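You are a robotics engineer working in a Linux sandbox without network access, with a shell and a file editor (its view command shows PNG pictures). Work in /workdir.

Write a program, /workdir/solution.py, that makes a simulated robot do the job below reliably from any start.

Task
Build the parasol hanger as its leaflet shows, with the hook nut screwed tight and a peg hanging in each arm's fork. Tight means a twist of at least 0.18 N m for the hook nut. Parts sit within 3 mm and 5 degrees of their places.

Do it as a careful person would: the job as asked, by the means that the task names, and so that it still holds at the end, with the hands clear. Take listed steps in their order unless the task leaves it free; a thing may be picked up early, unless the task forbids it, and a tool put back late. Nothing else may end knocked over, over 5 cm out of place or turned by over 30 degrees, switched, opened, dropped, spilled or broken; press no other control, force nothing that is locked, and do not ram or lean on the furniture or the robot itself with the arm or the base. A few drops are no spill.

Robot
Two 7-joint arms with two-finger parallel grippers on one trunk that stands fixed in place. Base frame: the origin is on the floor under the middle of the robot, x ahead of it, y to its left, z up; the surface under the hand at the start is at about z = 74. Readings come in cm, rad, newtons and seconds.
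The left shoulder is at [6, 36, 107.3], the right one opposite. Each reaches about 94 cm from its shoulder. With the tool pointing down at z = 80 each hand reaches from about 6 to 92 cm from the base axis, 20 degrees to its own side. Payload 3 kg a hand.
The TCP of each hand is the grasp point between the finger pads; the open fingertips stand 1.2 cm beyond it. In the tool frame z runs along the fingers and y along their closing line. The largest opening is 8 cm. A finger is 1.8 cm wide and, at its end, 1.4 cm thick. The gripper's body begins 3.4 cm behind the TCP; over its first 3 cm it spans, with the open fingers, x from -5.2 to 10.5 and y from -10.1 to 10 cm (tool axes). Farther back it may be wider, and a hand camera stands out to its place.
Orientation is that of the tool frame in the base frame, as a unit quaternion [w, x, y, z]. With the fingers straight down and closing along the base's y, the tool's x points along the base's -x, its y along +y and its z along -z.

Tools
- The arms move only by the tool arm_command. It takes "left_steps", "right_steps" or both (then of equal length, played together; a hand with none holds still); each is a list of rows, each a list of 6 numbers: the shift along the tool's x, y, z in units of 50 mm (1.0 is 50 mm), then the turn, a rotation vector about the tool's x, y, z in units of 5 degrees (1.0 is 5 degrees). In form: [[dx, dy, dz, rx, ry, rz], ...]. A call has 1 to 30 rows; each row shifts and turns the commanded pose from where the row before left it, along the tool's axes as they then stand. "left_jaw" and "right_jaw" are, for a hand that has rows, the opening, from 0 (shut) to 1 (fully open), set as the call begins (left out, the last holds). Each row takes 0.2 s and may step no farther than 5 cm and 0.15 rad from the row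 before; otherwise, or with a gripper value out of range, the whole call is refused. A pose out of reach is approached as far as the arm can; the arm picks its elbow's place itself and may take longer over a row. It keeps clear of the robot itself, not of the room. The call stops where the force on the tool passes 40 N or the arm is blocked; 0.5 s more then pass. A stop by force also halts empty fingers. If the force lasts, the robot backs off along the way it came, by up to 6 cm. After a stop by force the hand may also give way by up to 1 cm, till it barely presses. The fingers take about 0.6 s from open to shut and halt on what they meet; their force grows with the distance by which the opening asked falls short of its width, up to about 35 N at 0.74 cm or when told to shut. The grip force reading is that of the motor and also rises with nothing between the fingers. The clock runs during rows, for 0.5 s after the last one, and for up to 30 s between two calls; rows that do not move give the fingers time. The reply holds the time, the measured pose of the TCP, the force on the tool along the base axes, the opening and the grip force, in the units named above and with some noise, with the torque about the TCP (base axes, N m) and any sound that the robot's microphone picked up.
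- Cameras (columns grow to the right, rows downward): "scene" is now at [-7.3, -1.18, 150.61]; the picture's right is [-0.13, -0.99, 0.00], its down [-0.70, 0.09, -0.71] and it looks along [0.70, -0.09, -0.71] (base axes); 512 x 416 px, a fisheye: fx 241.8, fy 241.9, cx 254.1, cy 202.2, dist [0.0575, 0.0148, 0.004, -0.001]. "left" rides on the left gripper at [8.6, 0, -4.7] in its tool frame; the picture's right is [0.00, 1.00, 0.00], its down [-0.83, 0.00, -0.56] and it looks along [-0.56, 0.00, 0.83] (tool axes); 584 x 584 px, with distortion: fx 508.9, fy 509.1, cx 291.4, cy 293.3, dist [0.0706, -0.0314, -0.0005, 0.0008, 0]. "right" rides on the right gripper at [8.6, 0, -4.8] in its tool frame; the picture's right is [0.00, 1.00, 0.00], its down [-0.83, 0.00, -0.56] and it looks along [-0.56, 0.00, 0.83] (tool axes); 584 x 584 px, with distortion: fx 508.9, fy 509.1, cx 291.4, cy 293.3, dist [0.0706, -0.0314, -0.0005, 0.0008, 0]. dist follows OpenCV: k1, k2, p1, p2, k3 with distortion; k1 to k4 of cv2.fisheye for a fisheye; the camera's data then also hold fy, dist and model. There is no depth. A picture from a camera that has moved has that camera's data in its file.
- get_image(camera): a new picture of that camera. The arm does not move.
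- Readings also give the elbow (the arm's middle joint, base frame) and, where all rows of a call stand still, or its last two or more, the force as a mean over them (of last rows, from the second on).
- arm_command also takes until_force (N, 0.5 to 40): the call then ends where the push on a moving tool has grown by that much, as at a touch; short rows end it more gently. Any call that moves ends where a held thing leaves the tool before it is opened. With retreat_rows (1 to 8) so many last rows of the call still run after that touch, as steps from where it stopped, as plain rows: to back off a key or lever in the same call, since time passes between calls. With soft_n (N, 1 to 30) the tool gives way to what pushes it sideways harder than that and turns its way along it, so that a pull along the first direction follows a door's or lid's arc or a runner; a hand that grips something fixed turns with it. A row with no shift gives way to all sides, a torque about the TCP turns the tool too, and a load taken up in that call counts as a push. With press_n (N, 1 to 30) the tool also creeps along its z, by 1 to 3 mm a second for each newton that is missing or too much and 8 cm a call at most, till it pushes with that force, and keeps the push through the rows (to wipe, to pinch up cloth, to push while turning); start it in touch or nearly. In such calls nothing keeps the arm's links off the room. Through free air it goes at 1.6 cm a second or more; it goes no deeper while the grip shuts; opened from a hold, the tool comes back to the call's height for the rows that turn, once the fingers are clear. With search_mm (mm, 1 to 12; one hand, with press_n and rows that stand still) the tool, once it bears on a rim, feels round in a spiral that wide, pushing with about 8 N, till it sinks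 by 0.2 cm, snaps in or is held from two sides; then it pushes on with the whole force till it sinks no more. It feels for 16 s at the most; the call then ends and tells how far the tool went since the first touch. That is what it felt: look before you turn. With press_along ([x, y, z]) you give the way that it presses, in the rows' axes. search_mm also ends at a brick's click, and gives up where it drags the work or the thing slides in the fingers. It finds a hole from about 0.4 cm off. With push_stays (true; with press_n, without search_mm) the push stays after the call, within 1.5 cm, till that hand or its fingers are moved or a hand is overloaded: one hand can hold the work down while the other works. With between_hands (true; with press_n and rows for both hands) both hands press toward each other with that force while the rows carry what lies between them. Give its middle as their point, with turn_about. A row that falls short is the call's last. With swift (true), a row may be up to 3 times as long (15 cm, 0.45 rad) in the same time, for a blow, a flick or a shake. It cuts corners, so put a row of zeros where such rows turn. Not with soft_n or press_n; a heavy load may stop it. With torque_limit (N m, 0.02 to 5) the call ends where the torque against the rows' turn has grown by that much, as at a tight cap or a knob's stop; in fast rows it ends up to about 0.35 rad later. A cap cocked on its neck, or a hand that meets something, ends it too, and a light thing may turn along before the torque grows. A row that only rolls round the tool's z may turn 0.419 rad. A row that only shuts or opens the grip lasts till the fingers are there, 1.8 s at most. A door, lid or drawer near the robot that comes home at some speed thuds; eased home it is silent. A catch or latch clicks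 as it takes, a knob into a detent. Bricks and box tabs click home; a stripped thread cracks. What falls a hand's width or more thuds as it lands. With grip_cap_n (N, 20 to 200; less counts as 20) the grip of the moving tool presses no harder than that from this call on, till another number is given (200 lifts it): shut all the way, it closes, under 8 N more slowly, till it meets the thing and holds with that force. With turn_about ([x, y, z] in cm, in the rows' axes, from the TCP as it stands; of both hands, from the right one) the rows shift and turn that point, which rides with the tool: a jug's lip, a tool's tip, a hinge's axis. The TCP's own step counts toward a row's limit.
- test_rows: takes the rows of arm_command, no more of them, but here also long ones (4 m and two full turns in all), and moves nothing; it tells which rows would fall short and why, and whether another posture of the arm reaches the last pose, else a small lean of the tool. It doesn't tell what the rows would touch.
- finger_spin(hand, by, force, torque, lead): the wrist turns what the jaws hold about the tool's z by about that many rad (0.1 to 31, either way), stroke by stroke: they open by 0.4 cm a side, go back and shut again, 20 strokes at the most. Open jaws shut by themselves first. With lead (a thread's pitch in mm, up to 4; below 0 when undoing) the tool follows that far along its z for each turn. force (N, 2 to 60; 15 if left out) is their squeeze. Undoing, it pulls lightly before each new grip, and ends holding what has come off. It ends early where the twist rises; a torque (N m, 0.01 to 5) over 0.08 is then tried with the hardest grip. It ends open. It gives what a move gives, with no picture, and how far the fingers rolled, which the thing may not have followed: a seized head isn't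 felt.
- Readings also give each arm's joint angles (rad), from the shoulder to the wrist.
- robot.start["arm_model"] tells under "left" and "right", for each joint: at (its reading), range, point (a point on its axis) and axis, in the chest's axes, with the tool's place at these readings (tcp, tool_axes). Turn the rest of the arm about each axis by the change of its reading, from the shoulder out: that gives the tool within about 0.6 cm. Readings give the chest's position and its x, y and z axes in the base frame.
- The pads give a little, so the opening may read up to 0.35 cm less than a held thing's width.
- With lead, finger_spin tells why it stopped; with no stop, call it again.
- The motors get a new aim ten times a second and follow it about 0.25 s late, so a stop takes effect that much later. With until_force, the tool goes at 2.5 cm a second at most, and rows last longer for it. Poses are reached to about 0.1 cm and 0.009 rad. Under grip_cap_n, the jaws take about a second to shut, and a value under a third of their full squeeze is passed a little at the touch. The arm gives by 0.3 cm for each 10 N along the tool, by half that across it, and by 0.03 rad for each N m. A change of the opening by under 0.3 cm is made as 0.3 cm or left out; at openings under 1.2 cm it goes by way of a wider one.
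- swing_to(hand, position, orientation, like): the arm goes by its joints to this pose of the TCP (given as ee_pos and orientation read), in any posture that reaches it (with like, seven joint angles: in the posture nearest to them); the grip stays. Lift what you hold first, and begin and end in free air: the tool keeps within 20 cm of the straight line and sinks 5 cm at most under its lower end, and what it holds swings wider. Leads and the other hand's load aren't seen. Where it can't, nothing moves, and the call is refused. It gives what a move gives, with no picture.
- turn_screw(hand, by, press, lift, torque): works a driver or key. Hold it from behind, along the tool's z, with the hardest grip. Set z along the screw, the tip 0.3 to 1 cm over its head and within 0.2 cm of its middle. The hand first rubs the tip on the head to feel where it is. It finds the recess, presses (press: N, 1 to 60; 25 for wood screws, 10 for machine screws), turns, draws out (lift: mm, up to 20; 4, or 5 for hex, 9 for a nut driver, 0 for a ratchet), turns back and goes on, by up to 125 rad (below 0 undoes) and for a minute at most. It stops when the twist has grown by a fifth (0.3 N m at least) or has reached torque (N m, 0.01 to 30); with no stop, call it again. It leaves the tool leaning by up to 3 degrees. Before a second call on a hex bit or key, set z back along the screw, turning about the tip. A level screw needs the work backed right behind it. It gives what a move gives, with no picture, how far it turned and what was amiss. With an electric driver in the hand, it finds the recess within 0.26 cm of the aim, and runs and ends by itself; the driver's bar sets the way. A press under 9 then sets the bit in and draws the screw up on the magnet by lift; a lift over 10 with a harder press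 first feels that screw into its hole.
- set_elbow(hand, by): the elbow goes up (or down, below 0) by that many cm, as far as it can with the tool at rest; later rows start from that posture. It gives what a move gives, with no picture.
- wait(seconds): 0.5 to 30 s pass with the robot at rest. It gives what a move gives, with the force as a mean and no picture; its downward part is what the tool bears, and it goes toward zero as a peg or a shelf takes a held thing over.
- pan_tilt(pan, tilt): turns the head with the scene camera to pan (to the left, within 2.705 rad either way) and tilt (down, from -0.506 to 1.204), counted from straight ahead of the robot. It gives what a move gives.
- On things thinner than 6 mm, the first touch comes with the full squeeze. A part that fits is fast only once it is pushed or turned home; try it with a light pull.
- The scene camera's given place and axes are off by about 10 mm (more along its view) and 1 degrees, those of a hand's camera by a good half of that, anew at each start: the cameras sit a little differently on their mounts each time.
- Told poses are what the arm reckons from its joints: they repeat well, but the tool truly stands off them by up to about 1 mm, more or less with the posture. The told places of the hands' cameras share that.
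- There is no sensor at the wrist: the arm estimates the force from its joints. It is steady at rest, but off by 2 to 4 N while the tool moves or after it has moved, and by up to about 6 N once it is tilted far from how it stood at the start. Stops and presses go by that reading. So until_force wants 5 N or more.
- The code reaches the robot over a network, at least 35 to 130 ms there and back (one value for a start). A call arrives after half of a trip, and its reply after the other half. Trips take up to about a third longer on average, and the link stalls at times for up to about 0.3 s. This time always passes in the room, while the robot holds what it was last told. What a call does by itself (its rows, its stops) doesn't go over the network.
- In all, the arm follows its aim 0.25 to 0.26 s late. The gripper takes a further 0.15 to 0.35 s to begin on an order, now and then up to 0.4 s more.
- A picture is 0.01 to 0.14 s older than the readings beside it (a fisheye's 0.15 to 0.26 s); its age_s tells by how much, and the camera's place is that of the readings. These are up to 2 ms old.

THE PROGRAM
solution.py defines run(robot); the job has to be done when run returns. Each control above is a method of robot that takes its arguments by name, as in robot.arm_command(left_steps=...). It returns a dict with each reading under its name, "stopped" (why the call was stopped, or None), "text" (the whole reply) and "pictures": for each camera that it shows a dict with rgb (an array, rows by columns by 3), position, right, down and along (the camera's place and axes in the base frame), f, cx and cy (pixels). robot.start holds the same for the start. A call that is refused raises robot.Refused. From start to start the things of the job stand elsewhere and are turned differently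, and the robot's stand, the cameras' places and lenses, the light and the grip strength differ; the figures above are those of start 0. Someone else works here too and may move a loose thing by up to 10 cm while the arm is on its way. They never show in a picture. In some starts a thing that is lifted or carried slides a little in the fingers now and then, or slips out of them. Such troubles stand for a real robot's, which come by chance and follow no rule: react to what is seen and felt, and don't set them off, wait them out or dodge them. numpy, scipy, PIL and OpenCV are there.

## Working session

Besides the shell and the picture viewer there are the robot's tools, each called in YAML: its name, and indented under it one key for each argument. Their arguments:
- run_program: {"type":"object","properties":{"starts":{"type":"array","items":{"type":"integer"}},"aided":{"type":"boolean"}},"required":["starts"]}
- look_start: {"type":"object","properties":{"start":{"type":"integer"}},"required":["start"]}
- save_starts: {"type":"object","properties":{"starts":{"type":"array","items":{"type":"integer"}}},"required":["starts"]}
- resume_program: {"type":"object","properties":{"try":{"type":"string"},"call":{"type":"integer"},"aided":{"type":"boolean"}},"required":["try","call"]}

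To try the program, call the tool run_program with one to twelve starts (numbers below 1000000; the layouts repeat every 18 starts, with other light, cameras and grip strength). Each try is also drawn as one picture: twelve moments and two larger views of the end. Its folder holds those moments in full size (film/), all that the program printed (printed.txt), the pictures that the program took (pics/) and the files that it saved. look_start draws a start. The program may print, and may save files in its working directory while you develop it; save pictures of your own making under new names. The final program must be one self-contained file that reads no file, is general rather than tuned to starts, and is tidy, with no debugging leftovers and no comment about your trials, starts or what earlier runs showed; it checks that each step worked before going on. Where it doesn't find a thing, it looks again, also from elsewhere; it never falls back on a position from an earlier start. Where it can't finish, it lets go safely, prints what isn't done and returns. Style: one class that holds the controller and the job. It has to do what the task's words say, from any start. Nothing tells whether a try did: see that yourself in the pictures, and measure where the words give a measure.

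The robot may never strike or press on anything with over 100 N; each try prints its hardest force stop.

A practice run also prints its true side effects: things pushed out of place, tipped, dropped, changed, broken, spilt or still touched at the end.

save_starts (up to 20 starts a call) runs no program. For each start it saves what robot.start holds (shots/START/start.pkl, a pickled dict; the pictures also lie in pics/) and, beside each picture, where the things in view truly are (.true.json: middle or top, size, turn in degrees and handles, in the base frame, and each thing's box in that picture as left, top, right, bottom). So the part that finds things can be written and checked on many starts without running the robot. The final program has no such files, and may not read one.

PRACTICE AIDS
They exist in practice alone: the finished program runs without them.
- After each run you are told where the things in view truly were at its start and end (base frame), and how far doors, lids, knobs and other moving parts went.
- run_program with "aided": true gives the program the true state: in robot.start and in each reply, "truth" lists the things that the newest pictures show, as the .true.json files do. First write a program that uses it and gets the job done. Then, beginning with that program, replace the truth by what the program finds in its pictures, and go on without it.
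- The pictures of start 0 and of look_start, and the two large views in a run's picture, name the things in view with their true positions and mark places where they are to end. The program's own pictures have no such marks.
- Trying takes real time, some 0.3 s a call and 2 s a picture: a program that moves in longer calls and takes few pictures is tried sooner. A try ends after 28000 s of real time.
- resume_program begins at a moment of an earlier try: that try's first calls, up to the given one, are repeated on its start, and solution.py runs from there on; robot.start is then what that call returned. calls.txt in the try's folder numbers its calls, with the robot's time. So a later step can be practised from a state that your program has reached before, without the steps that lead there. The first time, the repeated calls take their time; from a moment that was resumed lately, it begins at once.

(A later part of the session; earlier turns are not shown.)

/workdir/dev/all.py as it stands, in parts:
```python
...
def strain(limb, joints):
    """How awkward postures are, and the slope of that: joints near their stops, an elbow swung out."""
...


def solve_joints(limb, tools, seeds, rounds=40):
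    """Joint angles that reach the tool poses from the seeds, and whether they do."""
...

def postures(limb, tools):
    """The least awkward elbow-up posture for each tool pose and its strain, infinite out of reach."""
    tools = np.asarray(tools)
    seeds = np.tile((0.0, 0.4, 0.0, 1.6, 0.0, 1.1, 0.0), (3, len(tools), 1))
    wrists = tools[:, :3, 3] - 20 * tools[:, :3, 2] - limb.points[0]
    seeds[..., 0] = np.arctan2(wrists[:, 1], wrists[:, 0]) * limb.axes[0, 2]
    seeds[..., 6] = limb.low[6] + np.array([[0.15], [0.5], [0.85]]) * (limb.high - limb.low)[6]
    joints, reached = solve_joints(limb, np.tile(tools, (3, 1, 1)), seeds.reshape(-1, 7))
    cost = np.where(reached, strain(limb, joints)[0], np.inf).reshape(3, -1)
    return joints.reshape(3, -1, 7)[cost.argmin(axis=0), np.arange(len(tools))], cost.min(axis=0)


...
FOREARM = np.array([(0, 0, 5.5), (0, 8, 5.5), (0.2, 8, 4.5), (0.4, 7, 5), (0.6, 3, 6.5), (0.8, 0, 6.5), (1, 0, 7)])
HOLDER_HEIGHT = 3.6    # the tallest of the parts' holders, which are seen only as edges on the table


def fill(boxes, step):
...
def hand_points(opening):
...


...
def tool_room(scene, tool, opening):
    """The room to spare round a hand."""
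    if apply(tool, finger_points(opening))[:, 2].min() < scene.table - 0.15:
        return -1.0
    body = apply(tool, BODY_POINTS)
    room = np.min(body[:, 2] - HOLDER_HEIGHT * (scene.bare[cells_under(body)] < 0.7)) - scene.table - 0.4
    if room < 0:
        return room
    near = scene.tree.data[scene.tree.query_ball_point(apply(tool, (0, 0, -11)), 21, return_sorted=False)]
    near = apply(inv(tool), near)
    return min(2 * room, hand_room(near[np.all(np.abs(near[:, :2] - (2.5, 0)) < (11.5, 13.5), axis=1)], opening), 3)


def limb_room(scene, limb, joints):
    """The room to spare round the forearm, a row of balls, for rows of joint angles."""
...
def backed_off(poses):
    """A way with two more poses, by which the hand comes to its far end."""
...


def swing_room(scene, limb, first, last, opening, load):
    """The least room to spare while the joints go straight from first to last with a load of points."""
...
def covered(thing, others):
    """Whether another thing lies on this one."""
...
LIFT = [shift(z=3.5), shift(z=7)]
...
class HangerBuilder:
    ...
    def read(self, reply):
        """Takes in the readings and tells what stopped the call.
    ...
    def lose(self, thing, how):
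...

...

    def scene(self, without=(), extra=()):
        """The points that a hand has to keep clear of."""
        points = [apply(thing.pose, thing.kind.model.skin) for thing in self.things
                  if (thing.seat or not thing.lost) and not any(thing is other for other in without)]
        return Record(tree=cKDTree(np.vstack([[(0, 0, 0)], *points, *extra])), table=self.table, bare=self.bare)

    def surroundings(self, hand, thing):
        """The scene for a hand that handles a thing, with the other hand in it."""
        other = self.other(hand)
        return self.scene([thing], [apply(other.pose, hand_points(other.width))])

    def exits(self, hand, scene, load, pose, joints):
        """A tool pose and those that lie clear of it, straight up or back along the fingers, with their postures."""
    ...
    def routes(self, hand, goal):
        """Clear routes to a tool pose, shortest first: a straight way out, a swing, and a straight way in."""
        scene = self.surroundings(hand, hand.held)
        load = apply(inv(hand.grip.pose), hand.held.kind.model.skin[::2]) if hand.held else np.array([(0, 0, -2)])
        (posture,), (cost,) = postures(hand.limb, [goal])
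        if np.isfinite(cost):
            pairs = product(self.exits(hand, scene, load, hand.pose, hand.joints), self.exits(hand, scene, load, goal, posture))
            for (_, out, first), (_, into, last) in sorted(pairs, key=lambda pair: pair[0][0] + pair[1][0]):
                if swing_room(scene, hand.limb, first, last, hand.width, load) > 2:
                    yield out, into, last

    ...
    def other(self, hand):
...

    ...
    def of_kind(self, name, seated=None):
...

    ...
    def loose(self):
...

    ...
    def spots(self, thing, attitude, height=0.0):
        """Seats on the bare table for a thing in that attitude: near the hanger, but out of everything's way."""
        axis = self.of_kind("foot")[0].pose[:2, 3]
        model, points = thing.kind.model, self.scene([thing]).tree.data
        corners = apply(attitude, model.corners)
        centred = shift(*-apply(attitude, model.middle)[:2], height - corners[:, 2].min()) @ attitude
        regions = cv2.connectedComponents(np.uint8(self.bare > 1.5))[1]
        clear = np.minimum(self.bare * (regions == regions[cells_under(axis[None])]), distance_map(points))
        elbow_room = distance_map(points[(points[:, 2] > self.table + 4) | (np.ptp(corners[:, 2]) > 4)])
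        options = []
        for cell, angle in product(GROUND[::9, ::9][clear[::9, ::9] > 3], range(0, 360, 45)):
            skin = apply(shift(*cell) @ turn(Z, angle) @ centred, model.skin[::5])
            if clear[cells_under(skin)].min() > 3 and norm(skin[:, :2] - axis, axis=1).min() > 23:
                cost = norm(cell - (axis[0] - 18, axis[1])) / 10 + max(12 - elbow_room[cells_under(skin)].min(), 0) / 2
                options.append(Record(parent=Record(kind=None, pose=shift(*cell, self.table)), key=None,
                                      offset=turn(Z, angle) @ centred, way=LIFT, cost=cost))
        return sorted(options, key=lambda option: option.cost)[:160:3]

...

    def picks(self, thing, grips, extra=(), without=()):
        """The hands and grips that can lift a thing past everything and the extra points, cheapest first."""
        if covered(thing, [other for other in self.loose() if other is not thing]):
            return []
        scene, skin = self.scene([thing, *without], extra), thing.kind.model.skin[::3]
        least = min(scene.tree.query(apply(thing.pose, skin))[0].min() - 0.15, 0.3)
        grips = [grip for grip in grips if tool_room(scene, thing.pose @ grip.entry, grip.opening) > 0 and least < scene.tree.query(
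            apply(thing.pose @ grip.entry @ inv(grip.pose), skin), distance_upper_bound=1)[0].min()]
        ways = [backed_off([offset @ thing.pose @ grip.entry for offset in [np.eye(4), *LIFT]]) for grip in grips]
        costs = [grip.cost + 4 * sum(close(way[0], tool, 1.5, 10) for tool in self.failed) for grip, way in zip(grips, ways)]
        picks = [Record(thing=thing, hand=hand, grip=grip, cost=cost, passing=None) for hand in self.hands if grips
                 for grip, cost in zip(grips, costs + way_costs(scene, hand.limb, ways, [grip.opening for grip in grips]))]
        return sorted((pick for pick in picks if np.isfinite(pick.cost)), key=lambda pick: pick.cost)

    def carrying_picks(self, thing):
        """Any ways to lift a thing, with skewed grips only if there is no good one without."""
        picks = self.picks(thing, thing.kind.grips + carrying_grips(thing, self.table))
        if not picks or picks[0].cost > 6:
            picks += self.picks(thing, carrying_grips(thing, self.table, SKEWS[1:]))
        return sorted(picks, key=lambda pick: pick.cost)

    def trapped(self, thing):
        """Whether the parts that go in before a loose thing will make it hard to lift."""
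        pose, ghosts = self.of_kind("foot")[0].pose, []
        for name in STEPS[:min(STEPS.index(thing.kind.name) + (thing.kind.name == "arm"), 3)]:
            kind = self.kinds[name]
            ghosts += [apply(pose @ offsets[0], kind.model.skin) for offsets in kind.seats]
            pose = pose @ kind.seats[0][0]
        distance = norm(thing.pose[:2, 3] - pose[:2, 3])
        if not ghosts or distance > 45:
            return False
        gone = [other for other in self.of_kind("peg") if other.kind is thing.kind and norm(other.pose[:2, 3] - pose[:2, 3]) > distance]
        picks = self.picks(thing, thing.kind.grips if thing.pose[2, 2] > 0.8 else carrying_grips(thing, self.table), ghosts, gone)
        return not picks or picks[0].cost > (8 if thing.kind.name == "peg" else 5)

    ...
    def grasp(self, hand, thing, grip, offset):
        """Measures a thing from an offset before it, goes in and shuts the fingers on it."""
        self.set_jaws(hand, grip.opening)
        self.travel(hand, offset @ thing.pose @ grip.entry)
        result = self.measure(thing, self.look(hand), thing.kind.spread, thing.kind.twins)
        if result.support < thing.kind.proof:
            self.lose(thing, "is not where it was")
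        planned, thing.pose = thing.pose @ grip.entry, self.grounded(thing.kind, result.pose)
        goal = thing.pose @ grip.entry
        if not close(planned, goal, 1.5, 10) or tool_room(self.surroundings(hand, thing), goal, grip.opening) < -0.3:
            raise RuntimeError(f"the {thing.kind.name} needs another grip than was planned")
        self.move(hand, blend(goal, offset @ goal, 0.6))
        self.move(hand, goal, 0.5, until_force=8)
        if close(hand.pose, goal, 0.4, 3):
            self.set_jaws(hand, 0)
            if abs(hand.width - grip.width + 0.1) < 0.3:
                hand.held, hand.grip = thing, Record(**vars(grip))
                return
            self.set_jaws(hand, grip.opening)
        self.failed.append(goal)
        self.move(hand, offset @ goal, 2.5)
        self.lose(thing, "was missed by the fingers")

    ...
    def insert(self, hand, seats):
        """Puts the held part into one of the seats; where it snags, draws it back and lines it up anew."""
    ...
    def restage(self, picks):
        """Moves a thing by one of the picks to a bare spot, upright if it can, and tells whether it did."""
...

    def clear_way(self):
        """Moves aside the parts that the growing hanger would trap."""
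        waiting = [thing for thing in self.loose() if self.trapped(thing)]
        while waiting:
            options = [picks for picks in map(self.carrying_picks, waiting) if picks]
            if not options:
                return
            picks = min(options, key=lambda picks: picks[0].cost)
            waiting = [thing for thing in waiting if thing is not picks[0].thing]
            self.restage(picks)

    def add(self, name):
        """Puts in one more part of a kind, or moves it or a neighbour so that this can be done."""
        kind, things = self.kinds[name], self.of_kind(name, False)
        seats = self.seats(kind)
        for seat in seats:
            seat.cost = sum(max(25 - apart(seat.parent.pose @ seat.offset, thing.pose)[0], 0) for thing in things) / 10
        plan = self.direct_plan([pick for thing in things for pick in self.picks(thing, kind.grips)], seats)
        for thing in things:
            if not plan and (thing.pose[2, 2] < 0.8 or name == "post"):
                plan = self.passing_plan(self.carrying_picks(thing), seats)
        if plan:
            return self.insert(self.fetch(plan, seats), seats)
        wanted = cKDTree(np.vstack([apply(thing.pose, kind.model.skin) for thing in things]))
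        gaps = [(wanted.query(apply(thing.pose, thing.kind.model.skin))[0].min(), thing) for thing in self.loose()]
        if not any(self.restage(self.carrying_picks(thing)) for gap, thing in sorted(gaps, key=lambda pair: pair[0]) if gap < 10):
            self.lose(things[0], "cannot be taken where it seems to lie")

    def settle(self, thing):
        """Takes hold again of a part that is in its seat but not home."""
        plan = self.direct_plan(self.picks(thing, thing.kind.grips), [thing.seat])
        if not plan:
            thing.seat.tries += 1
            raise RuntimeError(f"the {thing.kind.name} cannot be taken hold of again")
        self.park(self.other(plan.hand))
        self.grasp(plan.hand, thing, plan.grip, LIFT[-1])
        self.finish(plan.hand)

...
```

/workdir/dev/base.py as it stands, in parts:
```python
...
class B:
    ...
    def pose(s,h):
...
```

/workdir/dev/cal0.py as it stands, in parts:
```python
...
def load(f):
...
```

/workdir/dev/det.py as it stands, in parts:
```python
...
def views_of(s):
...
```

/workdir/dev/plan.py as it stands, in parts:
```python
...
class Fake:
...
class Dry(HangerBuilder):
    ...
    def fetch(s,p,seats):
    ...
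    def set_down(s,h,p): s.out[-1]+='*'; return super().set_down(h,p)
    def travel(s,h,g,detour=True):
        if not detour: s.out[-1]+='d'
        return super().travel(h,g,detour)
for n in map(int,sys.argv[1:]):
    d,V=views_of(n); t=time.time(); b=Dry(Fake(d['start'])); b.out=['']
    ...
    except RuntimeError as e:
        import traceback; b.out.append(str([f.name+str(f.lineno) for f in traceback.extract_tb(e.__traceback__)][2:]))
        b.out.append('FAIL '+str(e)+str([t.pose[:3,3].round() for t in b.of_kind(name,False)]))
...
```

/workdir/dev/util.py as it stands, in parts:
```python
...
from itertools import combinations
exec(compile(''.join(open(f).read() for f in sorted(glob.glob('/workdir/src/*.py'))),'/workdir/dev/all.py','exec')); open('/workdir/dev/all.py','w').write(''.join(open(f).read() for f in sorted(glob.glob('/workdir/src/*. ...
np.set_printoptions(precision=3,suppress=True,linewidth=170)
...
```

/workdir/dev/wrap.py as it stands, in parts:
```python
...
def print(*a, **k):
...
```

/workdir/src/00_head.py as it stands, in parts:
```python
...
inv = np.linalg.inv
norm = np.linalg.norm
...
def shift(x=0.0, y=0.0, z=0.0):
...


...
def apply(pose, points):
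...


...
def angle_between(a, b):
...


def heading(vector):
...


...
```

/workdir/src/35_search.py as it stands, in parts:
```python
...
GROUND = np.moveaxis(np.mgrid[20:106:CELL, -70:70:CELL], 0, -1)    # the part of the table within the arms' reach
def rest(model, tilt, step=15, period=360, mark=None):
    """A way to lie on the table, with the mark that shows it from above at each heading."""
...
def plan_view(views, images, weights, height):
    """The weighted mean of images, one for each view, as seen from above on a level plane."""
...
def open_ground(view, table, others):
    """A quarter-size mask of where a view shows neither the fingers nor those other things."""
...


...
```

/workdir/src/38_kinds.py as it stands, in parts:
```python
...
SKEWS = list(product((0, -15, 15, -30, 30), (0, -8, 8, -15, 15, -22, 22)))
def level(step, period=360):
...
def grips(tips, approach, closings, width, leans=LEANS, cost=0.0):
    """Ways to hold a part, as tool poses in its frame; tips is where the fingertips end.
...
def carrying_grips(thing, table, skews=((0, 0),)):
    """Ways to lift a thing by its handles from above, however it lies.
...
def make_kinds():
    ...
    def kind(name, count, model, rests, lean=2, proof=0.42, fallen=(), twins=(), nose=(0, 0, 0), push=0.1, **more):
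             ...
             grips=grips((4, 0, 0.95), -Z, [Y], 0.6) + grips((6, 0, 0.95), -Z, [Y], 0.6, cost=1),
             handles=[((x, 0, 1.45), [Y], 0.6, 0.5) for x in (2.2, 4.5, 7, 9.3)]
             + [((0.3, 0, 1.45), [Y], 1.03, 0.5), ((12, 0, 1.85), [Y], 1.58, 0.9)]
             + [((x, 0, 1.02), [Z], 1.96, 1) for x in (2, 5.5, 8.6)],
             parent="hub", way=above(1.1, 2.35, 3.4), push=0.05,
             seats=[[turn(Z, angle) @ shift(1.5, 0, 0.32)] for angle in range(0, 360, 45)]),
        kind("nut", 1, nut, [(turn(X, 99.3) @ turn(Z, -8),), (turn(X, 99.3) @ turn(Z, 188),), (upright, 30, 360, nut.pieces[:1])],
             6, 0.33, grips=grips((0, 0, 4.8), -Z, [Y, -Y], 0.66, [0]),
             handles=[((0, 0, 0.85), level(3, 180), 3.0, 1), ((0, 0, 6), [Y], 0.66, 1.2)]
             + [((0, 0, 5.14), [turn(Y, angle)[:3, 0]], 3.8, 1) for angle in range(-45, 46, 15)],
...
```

```bash
cd /workdir; export OMP_NUM_THREADS=1 OPENBLAS_NUM_THREADS=1; (timeout 570 python dev/plan.py 0 1 2 3 4 5 6 7 8 > /tmp/d1 2>&1 &  timeout 570 python dev/plan.py 9 10 11 12 13 14 15 16 17 > /tmp/d2 2>&1; wait); cat /tmp/d1 /tmp/d2 | cut -c1-420
```

```text
0.6081151962280273
0  arR1* peR4* huL~8* poL0 huL3 arR0 arR0 arL0 arR0 arR0 arL1 arL1 arL1 diL8 nuL>1 peR0 peR1 peR0 peR2 peR3 peR5 peR6 peR13 71s short 0
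1  arR2* diL3* huL~9* poL1 huL3 arL0 arL0 arL0 arR0 arL0 arL1 arR0 arL1 diR3 nuL>5* nuL1 peR1 peR0 peR1 peR3 peR6 peR5 peL7 peR1* peL1 105s short 0
2  arL1* diL2* arL2* arL6* nuR6* poL0 huL4 arL0 arL0 arR0 arR0 arL0 arL0 arR>2 arR>4dd ['fetch32', 'fetch1334', 'hand_over1347', 'grasp28', 'grasp1304', 'travel36', 'travel1004', 'travel36', 'travel1002'] FAIL no clear route for the left hand[array([ 46., -11.,  86.])] 91s short 0
3  arR2* arL~7* diR~8* poL0 arL~10* huR3 arL0 arL0 arL0 arR0 arR0 arR0 arL1 arR2 diL3 nuL>1 peR1 peR0 peR1 peR2 peR4 peR4 peR4* peL1 peR6* peL7 113s short 0
4  arR1* nuR>2* arR3* poL0 huL3 arR0 arR1 arL1 arR1 arL1 arR1 arR5* arR1 arL2* arR1dd ['lose921'] FAIL the disc cannot be taken where it seems to lie[array([77.,  1., 74.])] 48s short 0
5  arL1* arR1* arR2* arL2* nuL4* arL2* poL0 huL3 arL0 arR0 arL0 arR0 arL0 arL0 arL0 arR>2dd ['fetch32', 'fetch1334', 'hand_over1347', 'grasp28', 'grasp1304', 'travel36', 'travel1004', 'travel36', 'travel1002'] FAIL no clear route for the left hand[array([ 53., -11.,  95.])] 70s short 0
0.6068422794342041
9  arL1* arL3* peR5* arL~9* poL0 huL3 arL0 arR0 arL0 arR0 arL0 arL0 arR0 arL0 diL4 nuL>1 peL0 peR1 peR1 peR2 peR3 peR3 peR4 peR7* peL1 76s short 0
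10  diL1* arL2* nuR4* poL0 huR3 arR0 arL0 arR0 arL0 arR0 arR0 arL1 arR>5dd ['fetch32', 'fetch1334', 'hand_over1347', 'grasp28', 'grasp1304', 'travel36', 'travel1004', 'travel36', 'travel1002'] FAIL no clear route for the left hand[array([ 54., -11.,  94.])] 50s short 0
11  diR1* arL2* arL4* poL0 huR3 arL0 arL0 arL0 arR0 arL0 arR0 arL0 arL2 diR3 nuL>1 peR1 peR0 peR1 peR0 peR2 peR1 peR2 peR1 64s short 0
12  arL1* arL1* arR~11* poL0 huL5 arL0 arL0 arR0 arL0 arR0 arR0 arL0 arR2 diL4 nuL>1 peR1 peR0 peR1 peR0 peR3 peR5 peR9 peR2* peR1 76s short 0
13  arL1* arL2* arL3* nuR>~9* poL1 huL3 arR0 arR0 arL0 arR0 arL0 arR1 arR2 arR4dd ['lose921'] FAIL the disc cannot be taken where it seems to lie[array([92., 24., 74.])] 88s short 0
14  arR2* arR3* diR3* poL1 huL3 arR0 arR0 arL0 arR0 arL1 arL1 arL1 arR4 diR4 nuL>1 peR1 peR0 peR1 peR1 peR2 peR3 peR6 peR12 63s short 0
15  arR1* diR2* arR2* arL3* nuL>5* peL6* poL0 huL3 arR0 arR0 arL0 arR0 arR0 arR0 arR0 arL1 diR3 nuR0d ['insert1395', 'line_up1361', 'travel36', 'travel1003', 'travel36', 'travel1002'] FAIL no clear route for the right hand[array([25., 35., 81.])] 78s short 0
16  diL1* arL2* arL3* arR3* peR4*dd ['restage1506', 'set_down33', 'set_down1473', 'line_up1361', 'travel36', 'travel1004', 'travel36', 'travel1002'] FAIL no clear route for the right hand[array([74., 30., 74.])] 64s short 0
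```

```bash
cd /workdir; export OMP_NUM_THREADS=1 OPENBLAS_NUM_THREADS=1; python - <<'E'
s=open('dev/plan.py').read()
s=s.replace("        if not detour: s.out[-1]+='d'\n","        if not detour: s.out[-1]+='d'\n        if detour and not next(s.routes(h,g),None): dump(s,f'/tmp/route{n}.pkl',(h.name,g))\n")
s=s.replace("for n in map(int,sys.argv[1:]):",'''def dump(b,f,more=None):
    class Pk(pickle.Pickler):
        def persistent_id(s,o): return o.name if isinstance(o,Record) and hasattr(o,'rests') else None
    Pk(open(f,'wb')).dump(({k:v for k,v in vars(b).items() if k not in('kinds','robot')},vars(b.robot),more))
def undump(f):
    class Up(pickle.Unpickler):
        def persistent_load(s,n): return K[n]
    v,r,more=Up(open(f,'rb')).load(); b=Dry.__new__(Dry); vars(b).update(v); b.kinds=K; b.robot=Fake.__new__(Fake); vars(b.robot).update(r); return b,more
for n in map(int,sys.argv[1:]):''')
s=s.replace("        import traceback;","        dump(b,f'/tmp/fail{n}.pkl',name)\n        import traceback;")
open('dev/plan.py','w').write(s)
E
(timeout 570 python dev/plan.py 10 4 13 > /tmp/d1 2>&1 &  timeout 570 python dev/plan.py 15 16 5 > /tmp/d2 2>&1; wait)
cat > dev/route.py <<'E'
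import sys; A=sys.argv[1:]; sys.argv=sys.argv[:1]; exec(open('dev/plan.py').read())
for f in A:
    b,(hn,g)=undump(f); h=[x for x in b.hands if x.name==hn][0]
    sc=b.surroundings(h,h.held); load=apply(inv(h.grip.pose), h.held.kind.model.skin[::2]) if h.held else np.array([(0,0,-2)])
    (q,),(c,)=postures(h.limb,[g]); print(f,hn,'from',h.pose[:3,3],'goal',g[:3,3],'z',g[:3,2],'cost',c,'q',q,'now',h.joints)
    e1=b.exits(h,sc,load,h.pose,h.joints); e2=b.exits(h,sc,load,g,q)
    print(' out',[e[0] for e in e1],'in',[e[0] for e in e2])
    print(' room at in',[round(swing_room(sc,h.limb,e[2],e[2],h.width,load),1) for e in e2],'out',[round(swing_room(sc,h.limb,e[2],e[2],h.width,load),1) for e in e1])
    print(' best swing',max(swing_room(sc,h.limb,a[2],e[2],h.width,load) for a in e1 for e in e2))
E
python dev/route.py /tmp/route{10,5,15,16,4,13}.pkl
```

```text
0.9670543670654297
/tmp/route10.pkl left from [ 28.  50. 116.] goal [ 49.108  -1.72  101.595] z [ 0.005 -0.734 -0.679] cost inf q [-0.052  0.041  0.676  2.304  1.232  0.656 -3.568] now [-0.569 -0.981  0.001  2.636  0.001  1.486 -0.568]
 out [0, 4, 8, 13, 19, 26] in [0]
 room at in [3] out [3, 3, 3, 3, 3, 3]
 best swing 3
/tmp/route5.pkl left from [ 28.  50. 116.] goal [ 49.012  -1.984 101.882] z [ 0.005 -0.741 -0.672] cost inf q [-0.145  0.041  0.773  2.302  1.238  0.656 -3.568] now [-0.569 -0.981  0.001  2.637  0.001  1.486 -0.568]
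 out [0, 4, 8, 13, 19, 26] in [0]
 room at in [3] out [3, 3, 3, 3, 3, 3]
 best swing 3
/tmp/route15.pkl right from [25.391 35.3   87.   ] goal [ 60.948   6.066 102.244] z [-0.001 -0.002 -1.   ] cost 9.899837921552916e-06 q [ 0.657  0.486 -0.004  1.512  0.001  1.144 -2.49 ] now [ 1.305  0.824 -0.     1.351  0.     0.967  1.305]
 out [0] in [0, 4, 8, 13, 19]
 room at in [np.float64(2.4), 3, 3, 3, 3] out [3]
 best swing 1.8579398967317462
/tmp/route16.pkl right from [76.722 -8.525 89.422] goal [30.8 38.  88.7] z [ 0.  0. -1.] cost 0.00010518041797889927 q [ 1.255  0.986 -0.013  1.014  0.012  1.141 -1.899] now [ 0.366  0.863  0.003  1.218  0.01   1.053 -1.142]
 out [0, 4, 8, 13, 19] in [0]
 room at in [np.float64(1.4)] out [np.float64(2.3), 3, 3, 3, 3]
 best swing 1.8868811817892865
/tmp/route4.pkl right from [ 36.2   -15.615  83.11 ] goal [ 67.04  -17.936  94.848] z [-0.003  0.001 -1.   ] cost 0.7072973432297551 q [-0.349  0.508  0.713  1.838 -0.4    0.947 -3.379] now [ 2.067  0.257 -1.302  2.788  0.733  0.374  1.648]
 out [0, 4, 8, 13, 19, 26] in [0, 4, 8, 13, 19, 26]
 room at in [np.float64(0.6), 3, 3, 3, 3, 3] out [3, 3, 3, 3, 3, 3]
 best swing 1.66122327119347
/tmp/route13.pkl right from [ 68.58  -32.878  84.074] goal [ 65.781 -14.288  95.015] z [ 0.147  0.148 -0.978] cost 0.6808564541150693 q [-0.442  0.461  0.813  2.01  -0.384  0.647 -3.35 ] now [ 0.541  0.598 -0.512  1.987  0.772  0.592  1.778]
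 out [0, 4, 8, 13, 19, 26, 4, 8, 13, 19, 26] in [0, 4, 8, 13, 19, 26, 4, 8, 13, 19]
 room at in [np.float64(0.7), 3, 3, 3, 3, 3, 3, 3, 3, 3] out [np.float64(0.8), np.float64(1.7), np.float64(2.9), 3, 3, 3, np.float64(1.7), 3, 3, 3, 3]
 best swing 1.739698711482819
```

```bash
cd /workdir; export OMP_NUM_THREADS=1 OPENBLAS_NUM_THREADS=1; cat > dev/why.py <<'E'
import sys; A=sys.argv[1:]; sys.argv=sys.argv[:1]; exec(open('dev/plan.py').read())
def why(b,th):
    sc=b.scene([th]); print('  ',th.kind.name,th.pose[:3,3].round(),'head',round(heading(th.pose[:3,0])),'picks',len(b.carrying_picks(th)),'spots',len(b.spots(th,np.eye(4))),'covered',covered(th,[o for o in b.loose() if o is not th]))
    print('   near',[(o.kind.name,o.pose[:3,3].round().tolist()) for o in b.things if o is not th and norm(o.pose[:2,3]-th.pose[:2,3])<22 and not (o.seat and o.kind.name=='arm')])
    rows=[]
    for h in b.hands:
        G=th.kind.grips+carrying_grips(th,b.table,SKEWS[::6])
        for gi,g in enumerate(G):
            W=np.array(backed_off([o@th.pose@g.entry for o in [np.eye(4),*LIFT]])); q,c=postures(h.limb,W[:1])
            if not np.isfinite(c[0]): continue
            q,ok=solve_joints(h.limb,W,np.tile(q,(5,1)),20)
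            tr=np.array([tool_room(sc,w,g.opening) for w in W]); lr=limb_room(sc,h.limb,q)
            rows.append((min(tr.min(),lr.min())-5*(not ok.all()),h.name,gi<len(th.kind.grips),round(angle_between(W[0][:3,2],-Z)),round(heading(W[0][:3,0])),tr.round(1),lr.round(1),ok.all()))
    for r in sorted(rows,key=lambda r:-r[0])[:4]: print('      ',*r[1:])
for f in A:
    b,name=undump(f)
    for th in b.of_kind(name,False): why(b,th)
E
python dev/why.py /tmp/fail4.pkl /tmp/fail13.pkl; cat > /tmp/t.py <<'E'
import sys; sys.argv=sys.argv[:1]; exec(open('dev/plan.py').read())
b,(hn,g)=undump('/tmp/route10.pkl'); h=b.hands[0]; L=h.limb; print(L.low,L.high)
for back in (-7,-3,0,7):
    T=g@shift(z=-back); print(back,*postures(L,[T]))
rng=np.random.default_rng(0); S=rng.uniform(L.low,L.high,(60,7)); q,ok=solve_joints(L,np.tile(g,(60,1,1)),S); c=strain(L,q)[0]
for i in np.argsort(c+99*~ok)[:4]: print(q[i],c[i],ok[i])
E
python /tmp/t.py
```

```text
1.0216312408447266
   disc [77.  1. 74.] head 5 picks 0 spots 54 covered False
   near [('leaflet', [92.0, -14.0, 74.0]), ('foot', [71.0, -14.0, 74.0]), ('hub', [71.0, -14.0, 89.0]), ('post', [71.0, -14.0, 75.0])]
       left False 24 -104 [-0.1  0.6  0.2  2.2  3. ] [ 3.2  5.  14.9 20.4 25.8] True
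       left True 23 -114 [-0.3  0.7  0.2  2.5  3. ] [ 3.3  5.2 15.7 21.2 26.7] True
       left True 11 -114 [ 0.5 -0.3 -0.4  0.7  3. ] [ 1.1  3.7 17.9 23.8 29.7] True
       left True 22 -85 [ 0.3 -0.4 -0.4  0.4  3. ] [ 1.9  3.8 14.6 20.2 25.7] True
   disc [92. 24. 74.] head 5 picks 0 spots 54 covered False
   near []
       left True 35 6 [-1.7  3.   3.   3.   3. ] [ 4.1  7.6 11.1 16.1 21. ] True
       left True 36 -24 [-1.8  3.   3.   3.   3. ] [ 2.3  5.9  9.5 14.7 19.6] True
       left False 36 6 [-1.8  3.   3.   3.   3. ] [ 3.9  7.4 10.9 15.8 20.7] True
       left False 36 16 [-1.8  2.1  3.   3.   3. ] [ 4.8  8.3 11.7 16.8 21.8] True
0.8288962841033936
[-2.862 -1.728 -2.862  0.5   -2.862 -0.576 -3.648] [2.862 1.728 2.862 3.037 2.862 3.124 2.077]
-7 [[-0.555  0.683  1.31   2.324  0.279  0.128 -3.071]] [0.87]
-3 [[-0.741  0.64   1.448  2.377  0.29   0.199 -3.074]] [1.061]
0 [[-0.052  0.041  0.676  2.304  1.232  0.656 -3.568]] [inf]
7 [[ 1.853 -0.509 -1.268  2.439  0.494  0.456 -3.21 ]] [0.872]
[-0.902  0.912  1.502  2.389 -0.548  0.298 -2.458] 1.172290449942049 True
[-0.903  0.932  1.5    2.384 -0.594  0.309 -2.425] 1.1786915637285964 True
[-0.903  0.952  1.5    2.379 -0.637  0.32  -2.395] 1.1859901282923073 True
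[ 2.252 -0.615 -1.581  2.408  0.303  0.26  -3.081] 1.2637356970444307 True
```

```bash
cd /workdir; export OMP_NUM_THREADS=1 OPENBLAS_NUM_THREADS=1; cat > /tmp/t.py <<'E'
import sys; sys.argv=sys.argv[:1]; exec(open('dev/plan.py').read())
out=[]
for n in (13,4):
    b,name=undump(f'/tmp/fail{n}.pkl'); d,V=views_of(n)
    W=[np.ones((146,146),np.float32)]*len(V); masks=[open_ground(v,74.,()) for v in V]
    im=np.dstack([plan_view(V,[v.rgb[...,c].copy() for v in V],masks,74.5)[0] for c in (2,1,0)]); im=np.clip(im*1.2,0,255).astype(np.uint8)
    edge=(b.bare<0.7); im[edge&~cv2.erode(np.uint8(edge),np.ones((3,3))).astype(bool)]=(0,0,255)
    out.append(cv2.resize(im[::-1,::-1],None,fx=2,fy=2))
    if n==13:
        th=b.of_kind('disc')[0]; h=b.hands[0]
        for lean in (0,12,24,30,36):
            G=grips((0,0,.25),-Z,level(30),5.8,[lean]); T=[th.pose@g.pose for g in G]; q,c=postures(h.limb,T); i=c.argmin(); print(lean,c[i],q[i],T[i][:3,3],T[i][:3,2])
cv2.imwrite('v/a.png',np.vstack(out))
E
python /tmp/t.py
```

```text
0.8091895580291748
0 inf [ 0.133  1.559  0.019  0.58   0.003  1.312 -1.351] [91.655 23.855 75.519] [-0.011 -0.021 -1.   ]
12 inf [ 0.21   1.571 -0.185  0.58   0.008  1.396 -1.286] [91.656 23.859 75.68 ] [-0.029  0.186 -0.982]
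24 inf [ 0.284  1.6   -0.387  0.58   0.021  1.498 -1.238] [91.658 23.861 75.782] [-0.046  0.385 -0.922]
30 0.6290279640621572 [ 0.181  1.396 -0.072  0.777 -0.098  0.472 -2.786] [91.658 23.862 75.809] [ 0.489  0.025 -0.872]
36 0.24467337730309646 [ 0.2    1.362 -0.112  0.894 -0.155  0.293 -2.702] [91.658 23.862 75.819] [ 0.577  0.034 -0.816]
```

View /workdir/v/a.png

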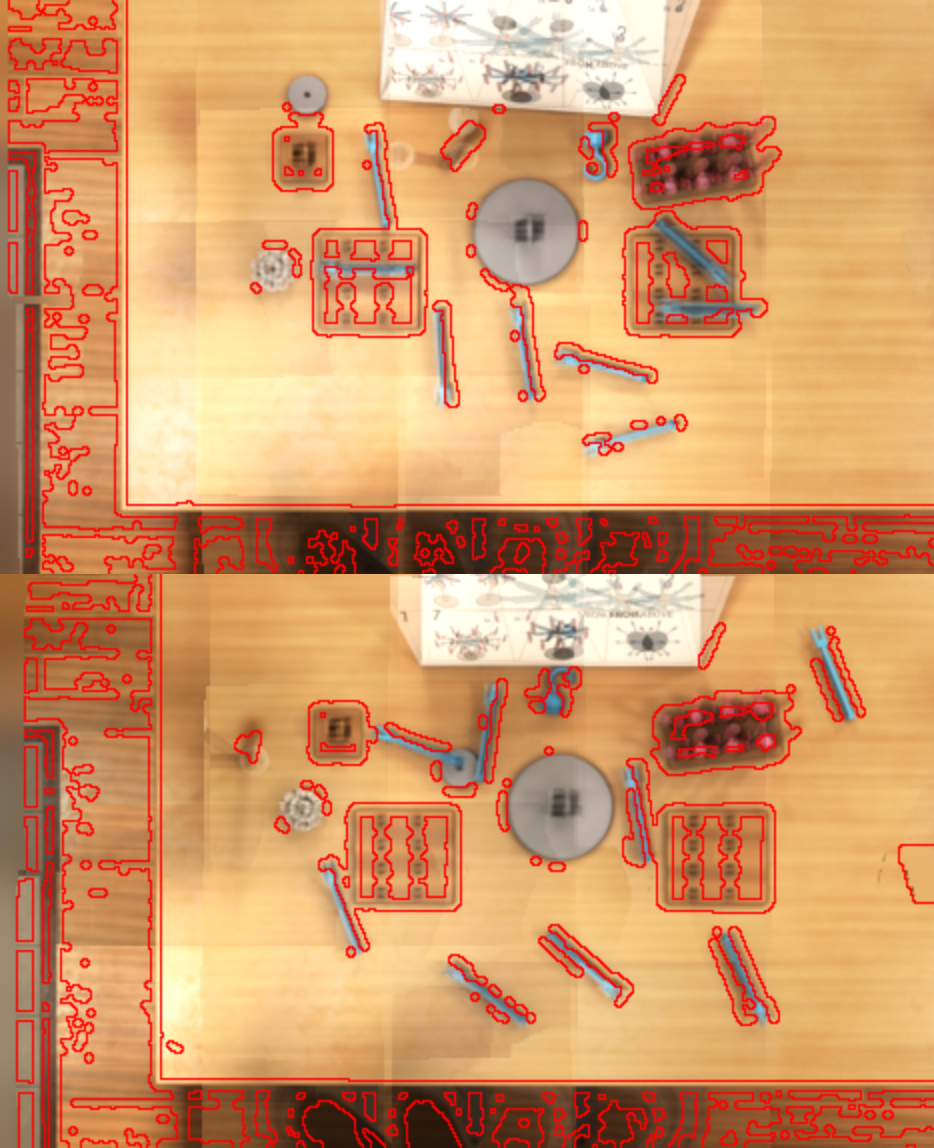

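```bash
cd /workdir; python - <<'E'
import json,glob
f=sorted(glob.glob('shots/13/*scene*.true.json')+glob.glob('shots/13/pics/*scene*.true.json')+glob.glob('shots/*/pics/*scene*.true.json'))[0]
d=json.load(open(f)); d=d if isinstance(d,list) else d.get('things',d)
seen=set()
for t in d:
    if t['name'] not in seen: seen.add(t['name']); print({k:v for k,v in t.items() if k!='box'})
E
ls runs/015_start14/film | head -20
```

```text
{'name': 'parasol post', 'centre': [81.0, 14.7, 83.1], 'size': [3.2, 3.2, 18.2], 'yaw': 162.0, 'tilt': 0, 'foot_top_z': [74.0, 92.2]}
{'name': 'parasol hub', 'centre': [91.7, 27.9, 75.2], 'size': [5.9, 5.9, 2.4], 'yaw': 66.0, 'tilt': 0, 'foot_top_z': [74.0, 76.4]}
{'name': 'locking disc', 'centre': [71.0, 12.8, 74.4], 'size': [5.8, 5.8, 0.9], 'yaw': -88.0, 'tilt': 0, 'foot_top_z': [74.0, 74.9]}
{'name': 'parasol arm', 'centre': [45.0, -9.4, 75.1], 'size': [14.2, 1.6, 2.2], 'yaw': 142.0, 'tilt': 0, 'foot_top_z': [74.0, 76.2]}
{'name': 'hanging peg', 'centre': [77.4, -18.1, 78.6], 'size': [2.1, 1.5, 7.6], 'yaw': -119.0, 'tilt': 0, 'foot_top_z': [74.8, 82.4]}
00_0s.png
01_25s.png
02_53s.png
03_123s.png
04_157s.png
05_220s.png
06_284s.png
07_359s.png
08_466s.png
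09_670s.png
10_830s.png
11_1018s.png
```

View /workdir/start0/pics/000_scene.png

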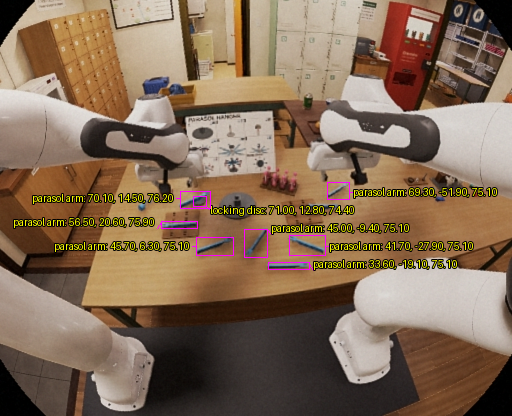

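```bash
cd /workdir; export OMP_NUM_THREADS=1 OPENBLAS_NUM_THREADS=1; cat > dev/ed.py <<'E'
def sub(f,a,b):
    f='/workdir/src/'+f+'.py' if '/' not in f else f
    s=open(f).read(); assert s.count(a)==1,(f,s.count(a),a); open(f,'w').write(s.replace(a,b))
def cut(f,a,b,new):
    f='/workdir/src/'+f+'.py' if '/' not in f else f
    s=open(f).read(); assert s.count(a)==1,(f,s.count(a),a); i=s.index(a); j=s.index(b,i) if b else len(s); open(f,'w').write(s[:i]+new+s[j:])
B='60_builder'
E
python - <<'E'
exec(open('dev/ed.py').read())
cut('40_limbs','def postures(',None,'''def postures(limb, tools, swings=(0,)):
    """The least awkward posture for each tool pose and its strain, infinite out of reach.

    The search sets out from postures with the elbow swung out by each of those angles.
    """
    tools = np.asarray(tools)
    wrists = tools[:, :3, 3] - 20 * tools[:, :3, 2] - limb.points[0]
    seeds = np.array([[(-0.5 * swing, 0.4, swing, 1.6, 0, 1.1, roll)] * len(tools) for swing in swings
                      for roll in limb.low[6] + np.array([0.15, 0.5, 0.85]) * (limb.high - limb.low)[6]])
    seeds[..., 0] += np.arctan2(wrists[:, 1], wrists[:, 0]) * limb.axes[0, 2]
    joints, reached = solve_joints(limb, np.tile(tools, (len(seeds), 1, 1)), seeds.reshape(-1, 7))
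    cost = np.where(reached, strain(limb, joints)[0], np.inf).reshape(len(seeds), -1)
    return joints.reshape(seeds.shape)[cost.argmin(axis=0), np.arange(len(tools))], cost.min(axis=0)


''')
cut(B,'        (posture,), (cost,) = postures(hand.limb, [goal])','    def travel','''        outs = self.exits(hand, scene, load, hand.pose, hand.joints)
        for swings in ((0,), (-0.8, -1.6), (0.8, 1.6)):
            (posture,), (cost,) = postures(hand.limb, [goal], swings)
            pairs = product(outs, self.exits(hand, scene, load, goal, posture) if np.isfinite(cost) else [])
            for (_, out, first), (_, into, last) in sorted(pairs, key=lambda pair: pair[0][0] + pair[1][0]):
                if swing_room(scene, hand.limb, first, last, hand.width, load) > 2:
                    yield out, into, last

''')
sub('45_room','''HOLDER_HEIGHT = 3.6    # the tallest of the parts' holders, which are seen only as edges on the table
''','''HOLDER_HEIGHT = 3.6    # the tallest of the parts' holders, which are seen only as edges on the table
HOLDER_BASE = 1.2    # the height of their base plates
''')
sub('45_room','body[:, 2] - HOLDER_HEIGHT * (scene.bare','body[:, 2] - scene.holder * (scene.bare')
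sub(B,'def scene(self, without=(), extra=()):','def scene(self, without=(), extra=(), holder=HOLDER_HEIGHT):')
sub(B,'table=self.table, bare=self.bare)','table=self.table, bare=self.bare, holder=holder)')
sub(B,'def surroundings(self, hand, thing):','def surroundings(self, hand, thing, holder=HOLDER_HEIGHT):')
sub(B,'[apply(other.pose, hand_points(other.width))])','[apply(other.pose, hand_points(other.width))], holder)')
sub(B,'tool_room(self.surroundings(hand, thing), goal','tool_room(self.surroundings(hand, thing, HOLDER_BASE), goal')
sub(B,'def picks(self, thing, grips, extra=(), without=()):','def picks(self, thing, grips, extra=(), without=(), holder=HOLDER_HEIGHT):')
sub(B,'self.scene([thing, *without], extra), thing','self.scene([thing, *without], extra, holder), thing')
cut(B,'    def carrying_picks','    def trapped','''    def carrying_picks(self, thing):
        """Any ways to lift a thing: with skewed grips if there is no good one, and low over a holder if there is none."""
        grips = thing.kind.grips + carrying_grips(thing, self.table)
        picks = self.picks(thing, grips)
        if not picks or picks[0].cost > 6:
            picks += self.picks(thing, carrying_grips(thing, self.table, SKEWS[1:]))
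        if not picks:
            picks = self.picks(thing, [Record(**{**vars(grip), "cost": grip.cost + 10}) for grip in grips], holder=HOLDER_BASE)
        return sorted(picks, key=lambda pick: pick.cost)

''')
sub(B,'''        elbow_room = distance_map''','''        clear *= np.all([norm(GROUND - hand.rest[:2, 3], axis=2) > 24 for hand in self.hands], axis=0)
        elbow_room = distance_map''')
cut(B,'    def clear_way(self):','    def add(self','''    def make_room(self, things):
        """Moves one of some things to a bare spot, or else a loose neighbour, and tells whether it did."""
        wanted = cKDTree(np.vstack([apply(thing.pose, thing.kind.model.skin) for thing in things]))
        gaps = [(wanted.query(apply(thing.pose, thing.kind.model.skin))[0].min(), thing) for thing in self.loose()]
        return any(self.restage(self.carrying_picks(thing)) for gap, thing in sorted(gaps, key=lambda pair: pair[0]) if gap < 10)

    def clear_way(self):
        """Moves aside the parts that the growing hanger would trap."""
        waiting = [thing for thing in self.loose() if self.trapped(thing)]
        for _ in range(len(waiting) + 3):
            options = [picks for picks in map(self.carrying_picks, waiting) if picks]
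            if options:
                picks = min(options, key=lambda picks: picks[0].cost)
                waiting = [thing for thing in waiting if thing is not picks[0].thing]
                self.restage(picks)
            elif not waiting or not self.make_room(waiting):
                return

''')
cut(B,'''            return self.insert(self.fetch(plan, seats), seats)''','    def settle','''            self.insert(self.fetch(plan, seats), seats)
        elif not self.make_room(things):
            self.lose(things[0], "cannot be taken where it seems to lie")

''')
E
(timeout 570 python dev/plan.py 10 4 13 2 6 8 > /tmp/d1 2>&1 &  timeout 570 python dev/plan.py 15 16 5 7 17 > /tmp/d2 2>&1; wait); cat /tmp/d1 /tmp/d2 | cut -c1-420
```

```text
1.0502307415008545
10  diL1* arL2* nuR4* poL0 huR3 arR0 arL0 arR0 arL0 arR0 arR0 arL1 arR>5 diR3 nuR>1 peR1 peR0 peR1 peR1 peR2 peR2 peR3 peR2 92s short 0
4  arR1* nuR>2* arR4* arL4* diR2* poL0 huL3 arR0 arR0 arR0 arL0 arR0 arR1 arR1 arR5* arR1dd diL3 nuR0 peR1 peR0 peR1 peR0 peR4 peR2 peR4 peR6 104s short 0
13  arL1* arL2* arL3* nuR>~9* diL17* poL1 huL3 arR0 arR0 arL0 arR0 arL0 arR1 arR2 arR4dd diL3 nuL1* nuR0 peR1 peR0 peR1 peR0 peR2 peR4 peR3 peR12 143s short 0
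2  arL1* diL2* arL2* arL6* nuR6* poL4* huL3* poL0 huL3 arL0 arL0 arR0 arR0 arL0 arL0 arR>2 arR>4 diL3 nuR>1 peR1 peR0 peR1 peR0 peR2 peR3 peR5 peR4 133s short 0
6  arR2* arL2* nuL>1* peR5* peL4* peR5* poL2 huL3 arR0 arL0 arL0 arR0 arR0 arR0 arR0 arL3 diL3 nuR0 peR0 peL0 peL0 peR1 peR1 peR2 peR2 peR7 88s short 0
0.7616198062896729
15  arR1* diR2* arR2* arL3* nuL>5* peR6* poL0 arR3* huL3 arR0 arR0 arR0 arL0 arR0 arR0 arR0 arR5 diR3 nuL0 peL0 peR1 peR1 peR2 peR4 peR5 peR6 peR6 95s short 0
16  diL1* arL2* arL3* arR3* peR4* arL6* poL0 huL3 arR0 arL0 arL0 arL0 arL0 arR0 arL0 arL2 diR3 ['lose925'] FAIL the nut cannot be taken where it seems to lie[array([94., 29., 76.])] 106s short 0
5  arL1* arR1* arR2* arL2* nuL5* arL2* poL0 huL3 arL0 arR0 arL0 arR0 arL0 arL0 arL0 arR>2 diL4 nuL0 peR1 peR0 peR1 peR0 peR2 peR1 peR2 peR1 99s short 0
7  arL1* arL5* arR5* arL~11* poL0 huL3 arL0 arR0 arL0 arR0 arR0 arL0 arR0 arR1 diL4 nuL4* nuR>1 peR1 peR1 peR1 peR2 peR4 peR4 peR7 peR7 87s short 0
17  arR1* diL1* arR2* arR5* nuL6* poL0 huL3 arR0 arR0 arR0 arL0 arR0 arL0 arR0 arL2 diL3 nuL>1 peR1 peR0 peR1 peR0 peR2 peR1 peR1 peR1 85s short 0
```

```bash
cd /workdir; export OMP_NUM_THREADS=1 OPENBLAS_NUM_THREADS=1; python - <<'E'
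exec(open('dev/ed.py').read())
sub(B,'''[0].min(), thing) for thing in self.loose()]''','''[0].min(), thing) for thing in self.loose()
                if thing.kind.name != "post" or things[0] is thing]''')
E
python dev/why.py /tmp/fail16.pkl; cat > /tmp/t.py <<'E'
import sys; sys.argv=sys.argv[:1]; exec(open('dev/plan.py').read())
out=[]
for n in (16,):
    b,name=undump(f'/tmp/fail{n}.pkl'); d,V=views_of(n)
    masks=[open_ground(v,74.,()) for v in V]
    im=np.dstack([plan_view(V,[v.rgb[...,c].copy() for v in V],masks,74.5)[0] for c in (2,1,0)]); im=np.clip(im*1.2,0,255).astype(np.uint8)
    edge=(b.bare<0.7); im[edge&~cv2.erode(np.uint8(edge),np.ones((3,3))).astype(bool)]=(0,0,255)
    out.append(cv2.resize(im[::-1,::-1][:170,50:300],None,fx=3,fy=3))
    th=b.of_kind('nut')[0]; h=b.hands[0]; print(th.pose)
    for sk in (SKEWS[:1],SKEWS[1:]):
        G=carrying_grips(th,74.,sk); T=[th.pose@g.entry for g in G]; q,c=postures(h.limb,T); print(len(G),np.isfinite(c).sum())
        sc=b.scene([th],holder=1.2)
        for i in np.argsort(c)[:6]: print(round(c[i],2),T[i][:3,3],T[i][:3,2],G[i].width,round(tool_room(sc,T[i],G[i].opening),2))
cv2.imwrite('v/a.png',np.vstack(out))
E
python /tmp/t.py
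```

```text
0.8786883354187012
   nut [94. 29. 76.] head 5 picks 0 spots 54 covered False
   near []
0.8608274459838867
[[ 0.985  0.158 -0.066 94.219]
 [ 0.09  -0.148  0.985 28.691]
 [ 0.146 -0.976 -0.16  75.81 ]
 [ 0.     0.     0.     1.   ]]
36 0
inf [94.165 29.528 75.874] [-0.009 -0.001 -1.   ] 3.0 -0.35
inf [94.166 29.528 76.035] [-0.022  0.207 -0.978] 3.0 -0.35
inf [94.167 29.528 76.136] [-0.035  0.405 -0.914] 3.0 -0.35
inf [94.168 29.528 76.173] [-0.046  0.586 -0.809] 3.0 -0.75
inf [94.167 29.528 76.145] [-0.055  0.741 -0.669] 3.0 -0.75
inf [94.165 29.528 75.874] [-0.009 -0.001 -1.   ] 3.0 -0.35
642 0
inf [94.135 29.526 75.886] [ 0.13   0.009 -0.991] 3.0 -0.35
inf [94.114 29.525 76.045] [ 0.114  0.216 -0.97 ] 3.0 -0.35
inf [94.101 29.524 76.146] [ 0.092  0.414 -0.906] 3.0 -0.35
inf [94.096 29.523 76.183] [ 0.067  0.593 -0.802] 3.0 -0.56
inf [94.1   29.524 76.155] [ 0.038  0.747 -0.663] 3.0 -0.75
inf [94.205 29.531 75.951] [-0.148 -0.01  -0.989] 3.0 -0.35
```

View /workdir/v/a.png

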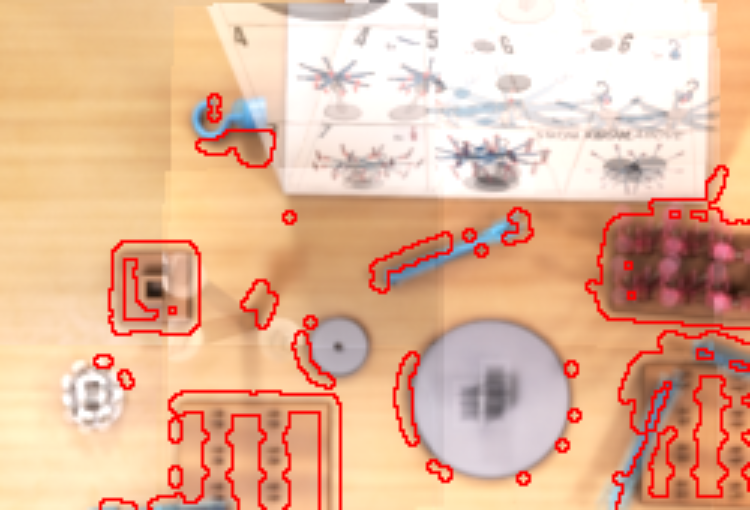

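```bash
cd /workdir; export OMP_NUM_THREADS=1 OPENBLAS_NUM_THREADS=1; python - <<'E'
exec(open('dev/ed.py').read())
sub('38_kinds','''((0, 0, 6), [Y], 0.66, 1.2)]''','''((0, 0, 6), [Y], 0.66, 1.2)] + [((0, y, 1), [Z], 2, 0.35) for y in (1, -1)]''')
E
python dev/why.py /tmp/fail16.pkl; cat > /tmp/t.py <<'E'
import sys; sys.argv=sys.argv[:1]; exec(open('dev/plan.py').read())
b,name=undump(f'/tmp/fail16.pkl'); th=b.of_kind('nut')[0]; h=b.hands[0]
G=[g for g in carrying_grips(th,74.) if g.width==2]; T=[th.pose@g.entry for g in G]; q,c=postures(h.limb,T); print(len(G),np.isfinite(c).sum())
sc=b.scene([th],holder=1.2); print(b.of_kind('leaflet')[0].pose[:3,3],heading(b.of_kind('leaflet')[0].pose[:3,0]))
for i in np.argsort(c)[:6]: print(round(c[i],2),T[i][:3,3],T[i][:3,2],G[i].width,round(tool_room(sc,T[i],G[i].opening),2))
E
python /tmp/t.py
```

```text
0.8413350582122803
   nut [94. 29. 76.] head 5 picks 0 spots 54 covered False
   near []
       left False 37 10 [-0.8 -0.8 -0.8  3.   3. ] [ 4.4  7.9 11.4 16.1 20.9] True
       left False 49 14 [-0.8 -0.8 -0.8  3.   3. ] [ 0.8  4.3  5.1  4.7 15.7] True
       left False 38 -5 [-0.8 -0.8 -0.8  1.6  3. ] [ 4.8  5.1 13.3 18.4 23.4] True
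       left False 49 -10 [-0.8 -0.8 -0.8  1.5  0.8] [ 3.6  7.1 10.5  5.7 19.1] True
0.9147748947143555
10 2
[86.195  5.411 74.027] -0.8880435804777468
0.45 [93.984 30.003 77.733] [ 0.749 -0.057 -0.661] 2 -0.75
0.7 [93.983 30.007 77.761] [ 0.595 -0.09  -0.799] 2 -0.75
inf [93.986 29.959 77.465] [ 0.011 -0.16  -0.987] 2 -0.75
inf [93.985 29.985 77.624] [-0.197 -0.17  -0.966] 2 -0.75
inf [93.984 30.003 77.733] [-0.734 -0.157 -0.661] 2 -0.75
inf [93.986 29.959 77.465] [ 0.011 -0.16  -0.987] 2 -0.75
```

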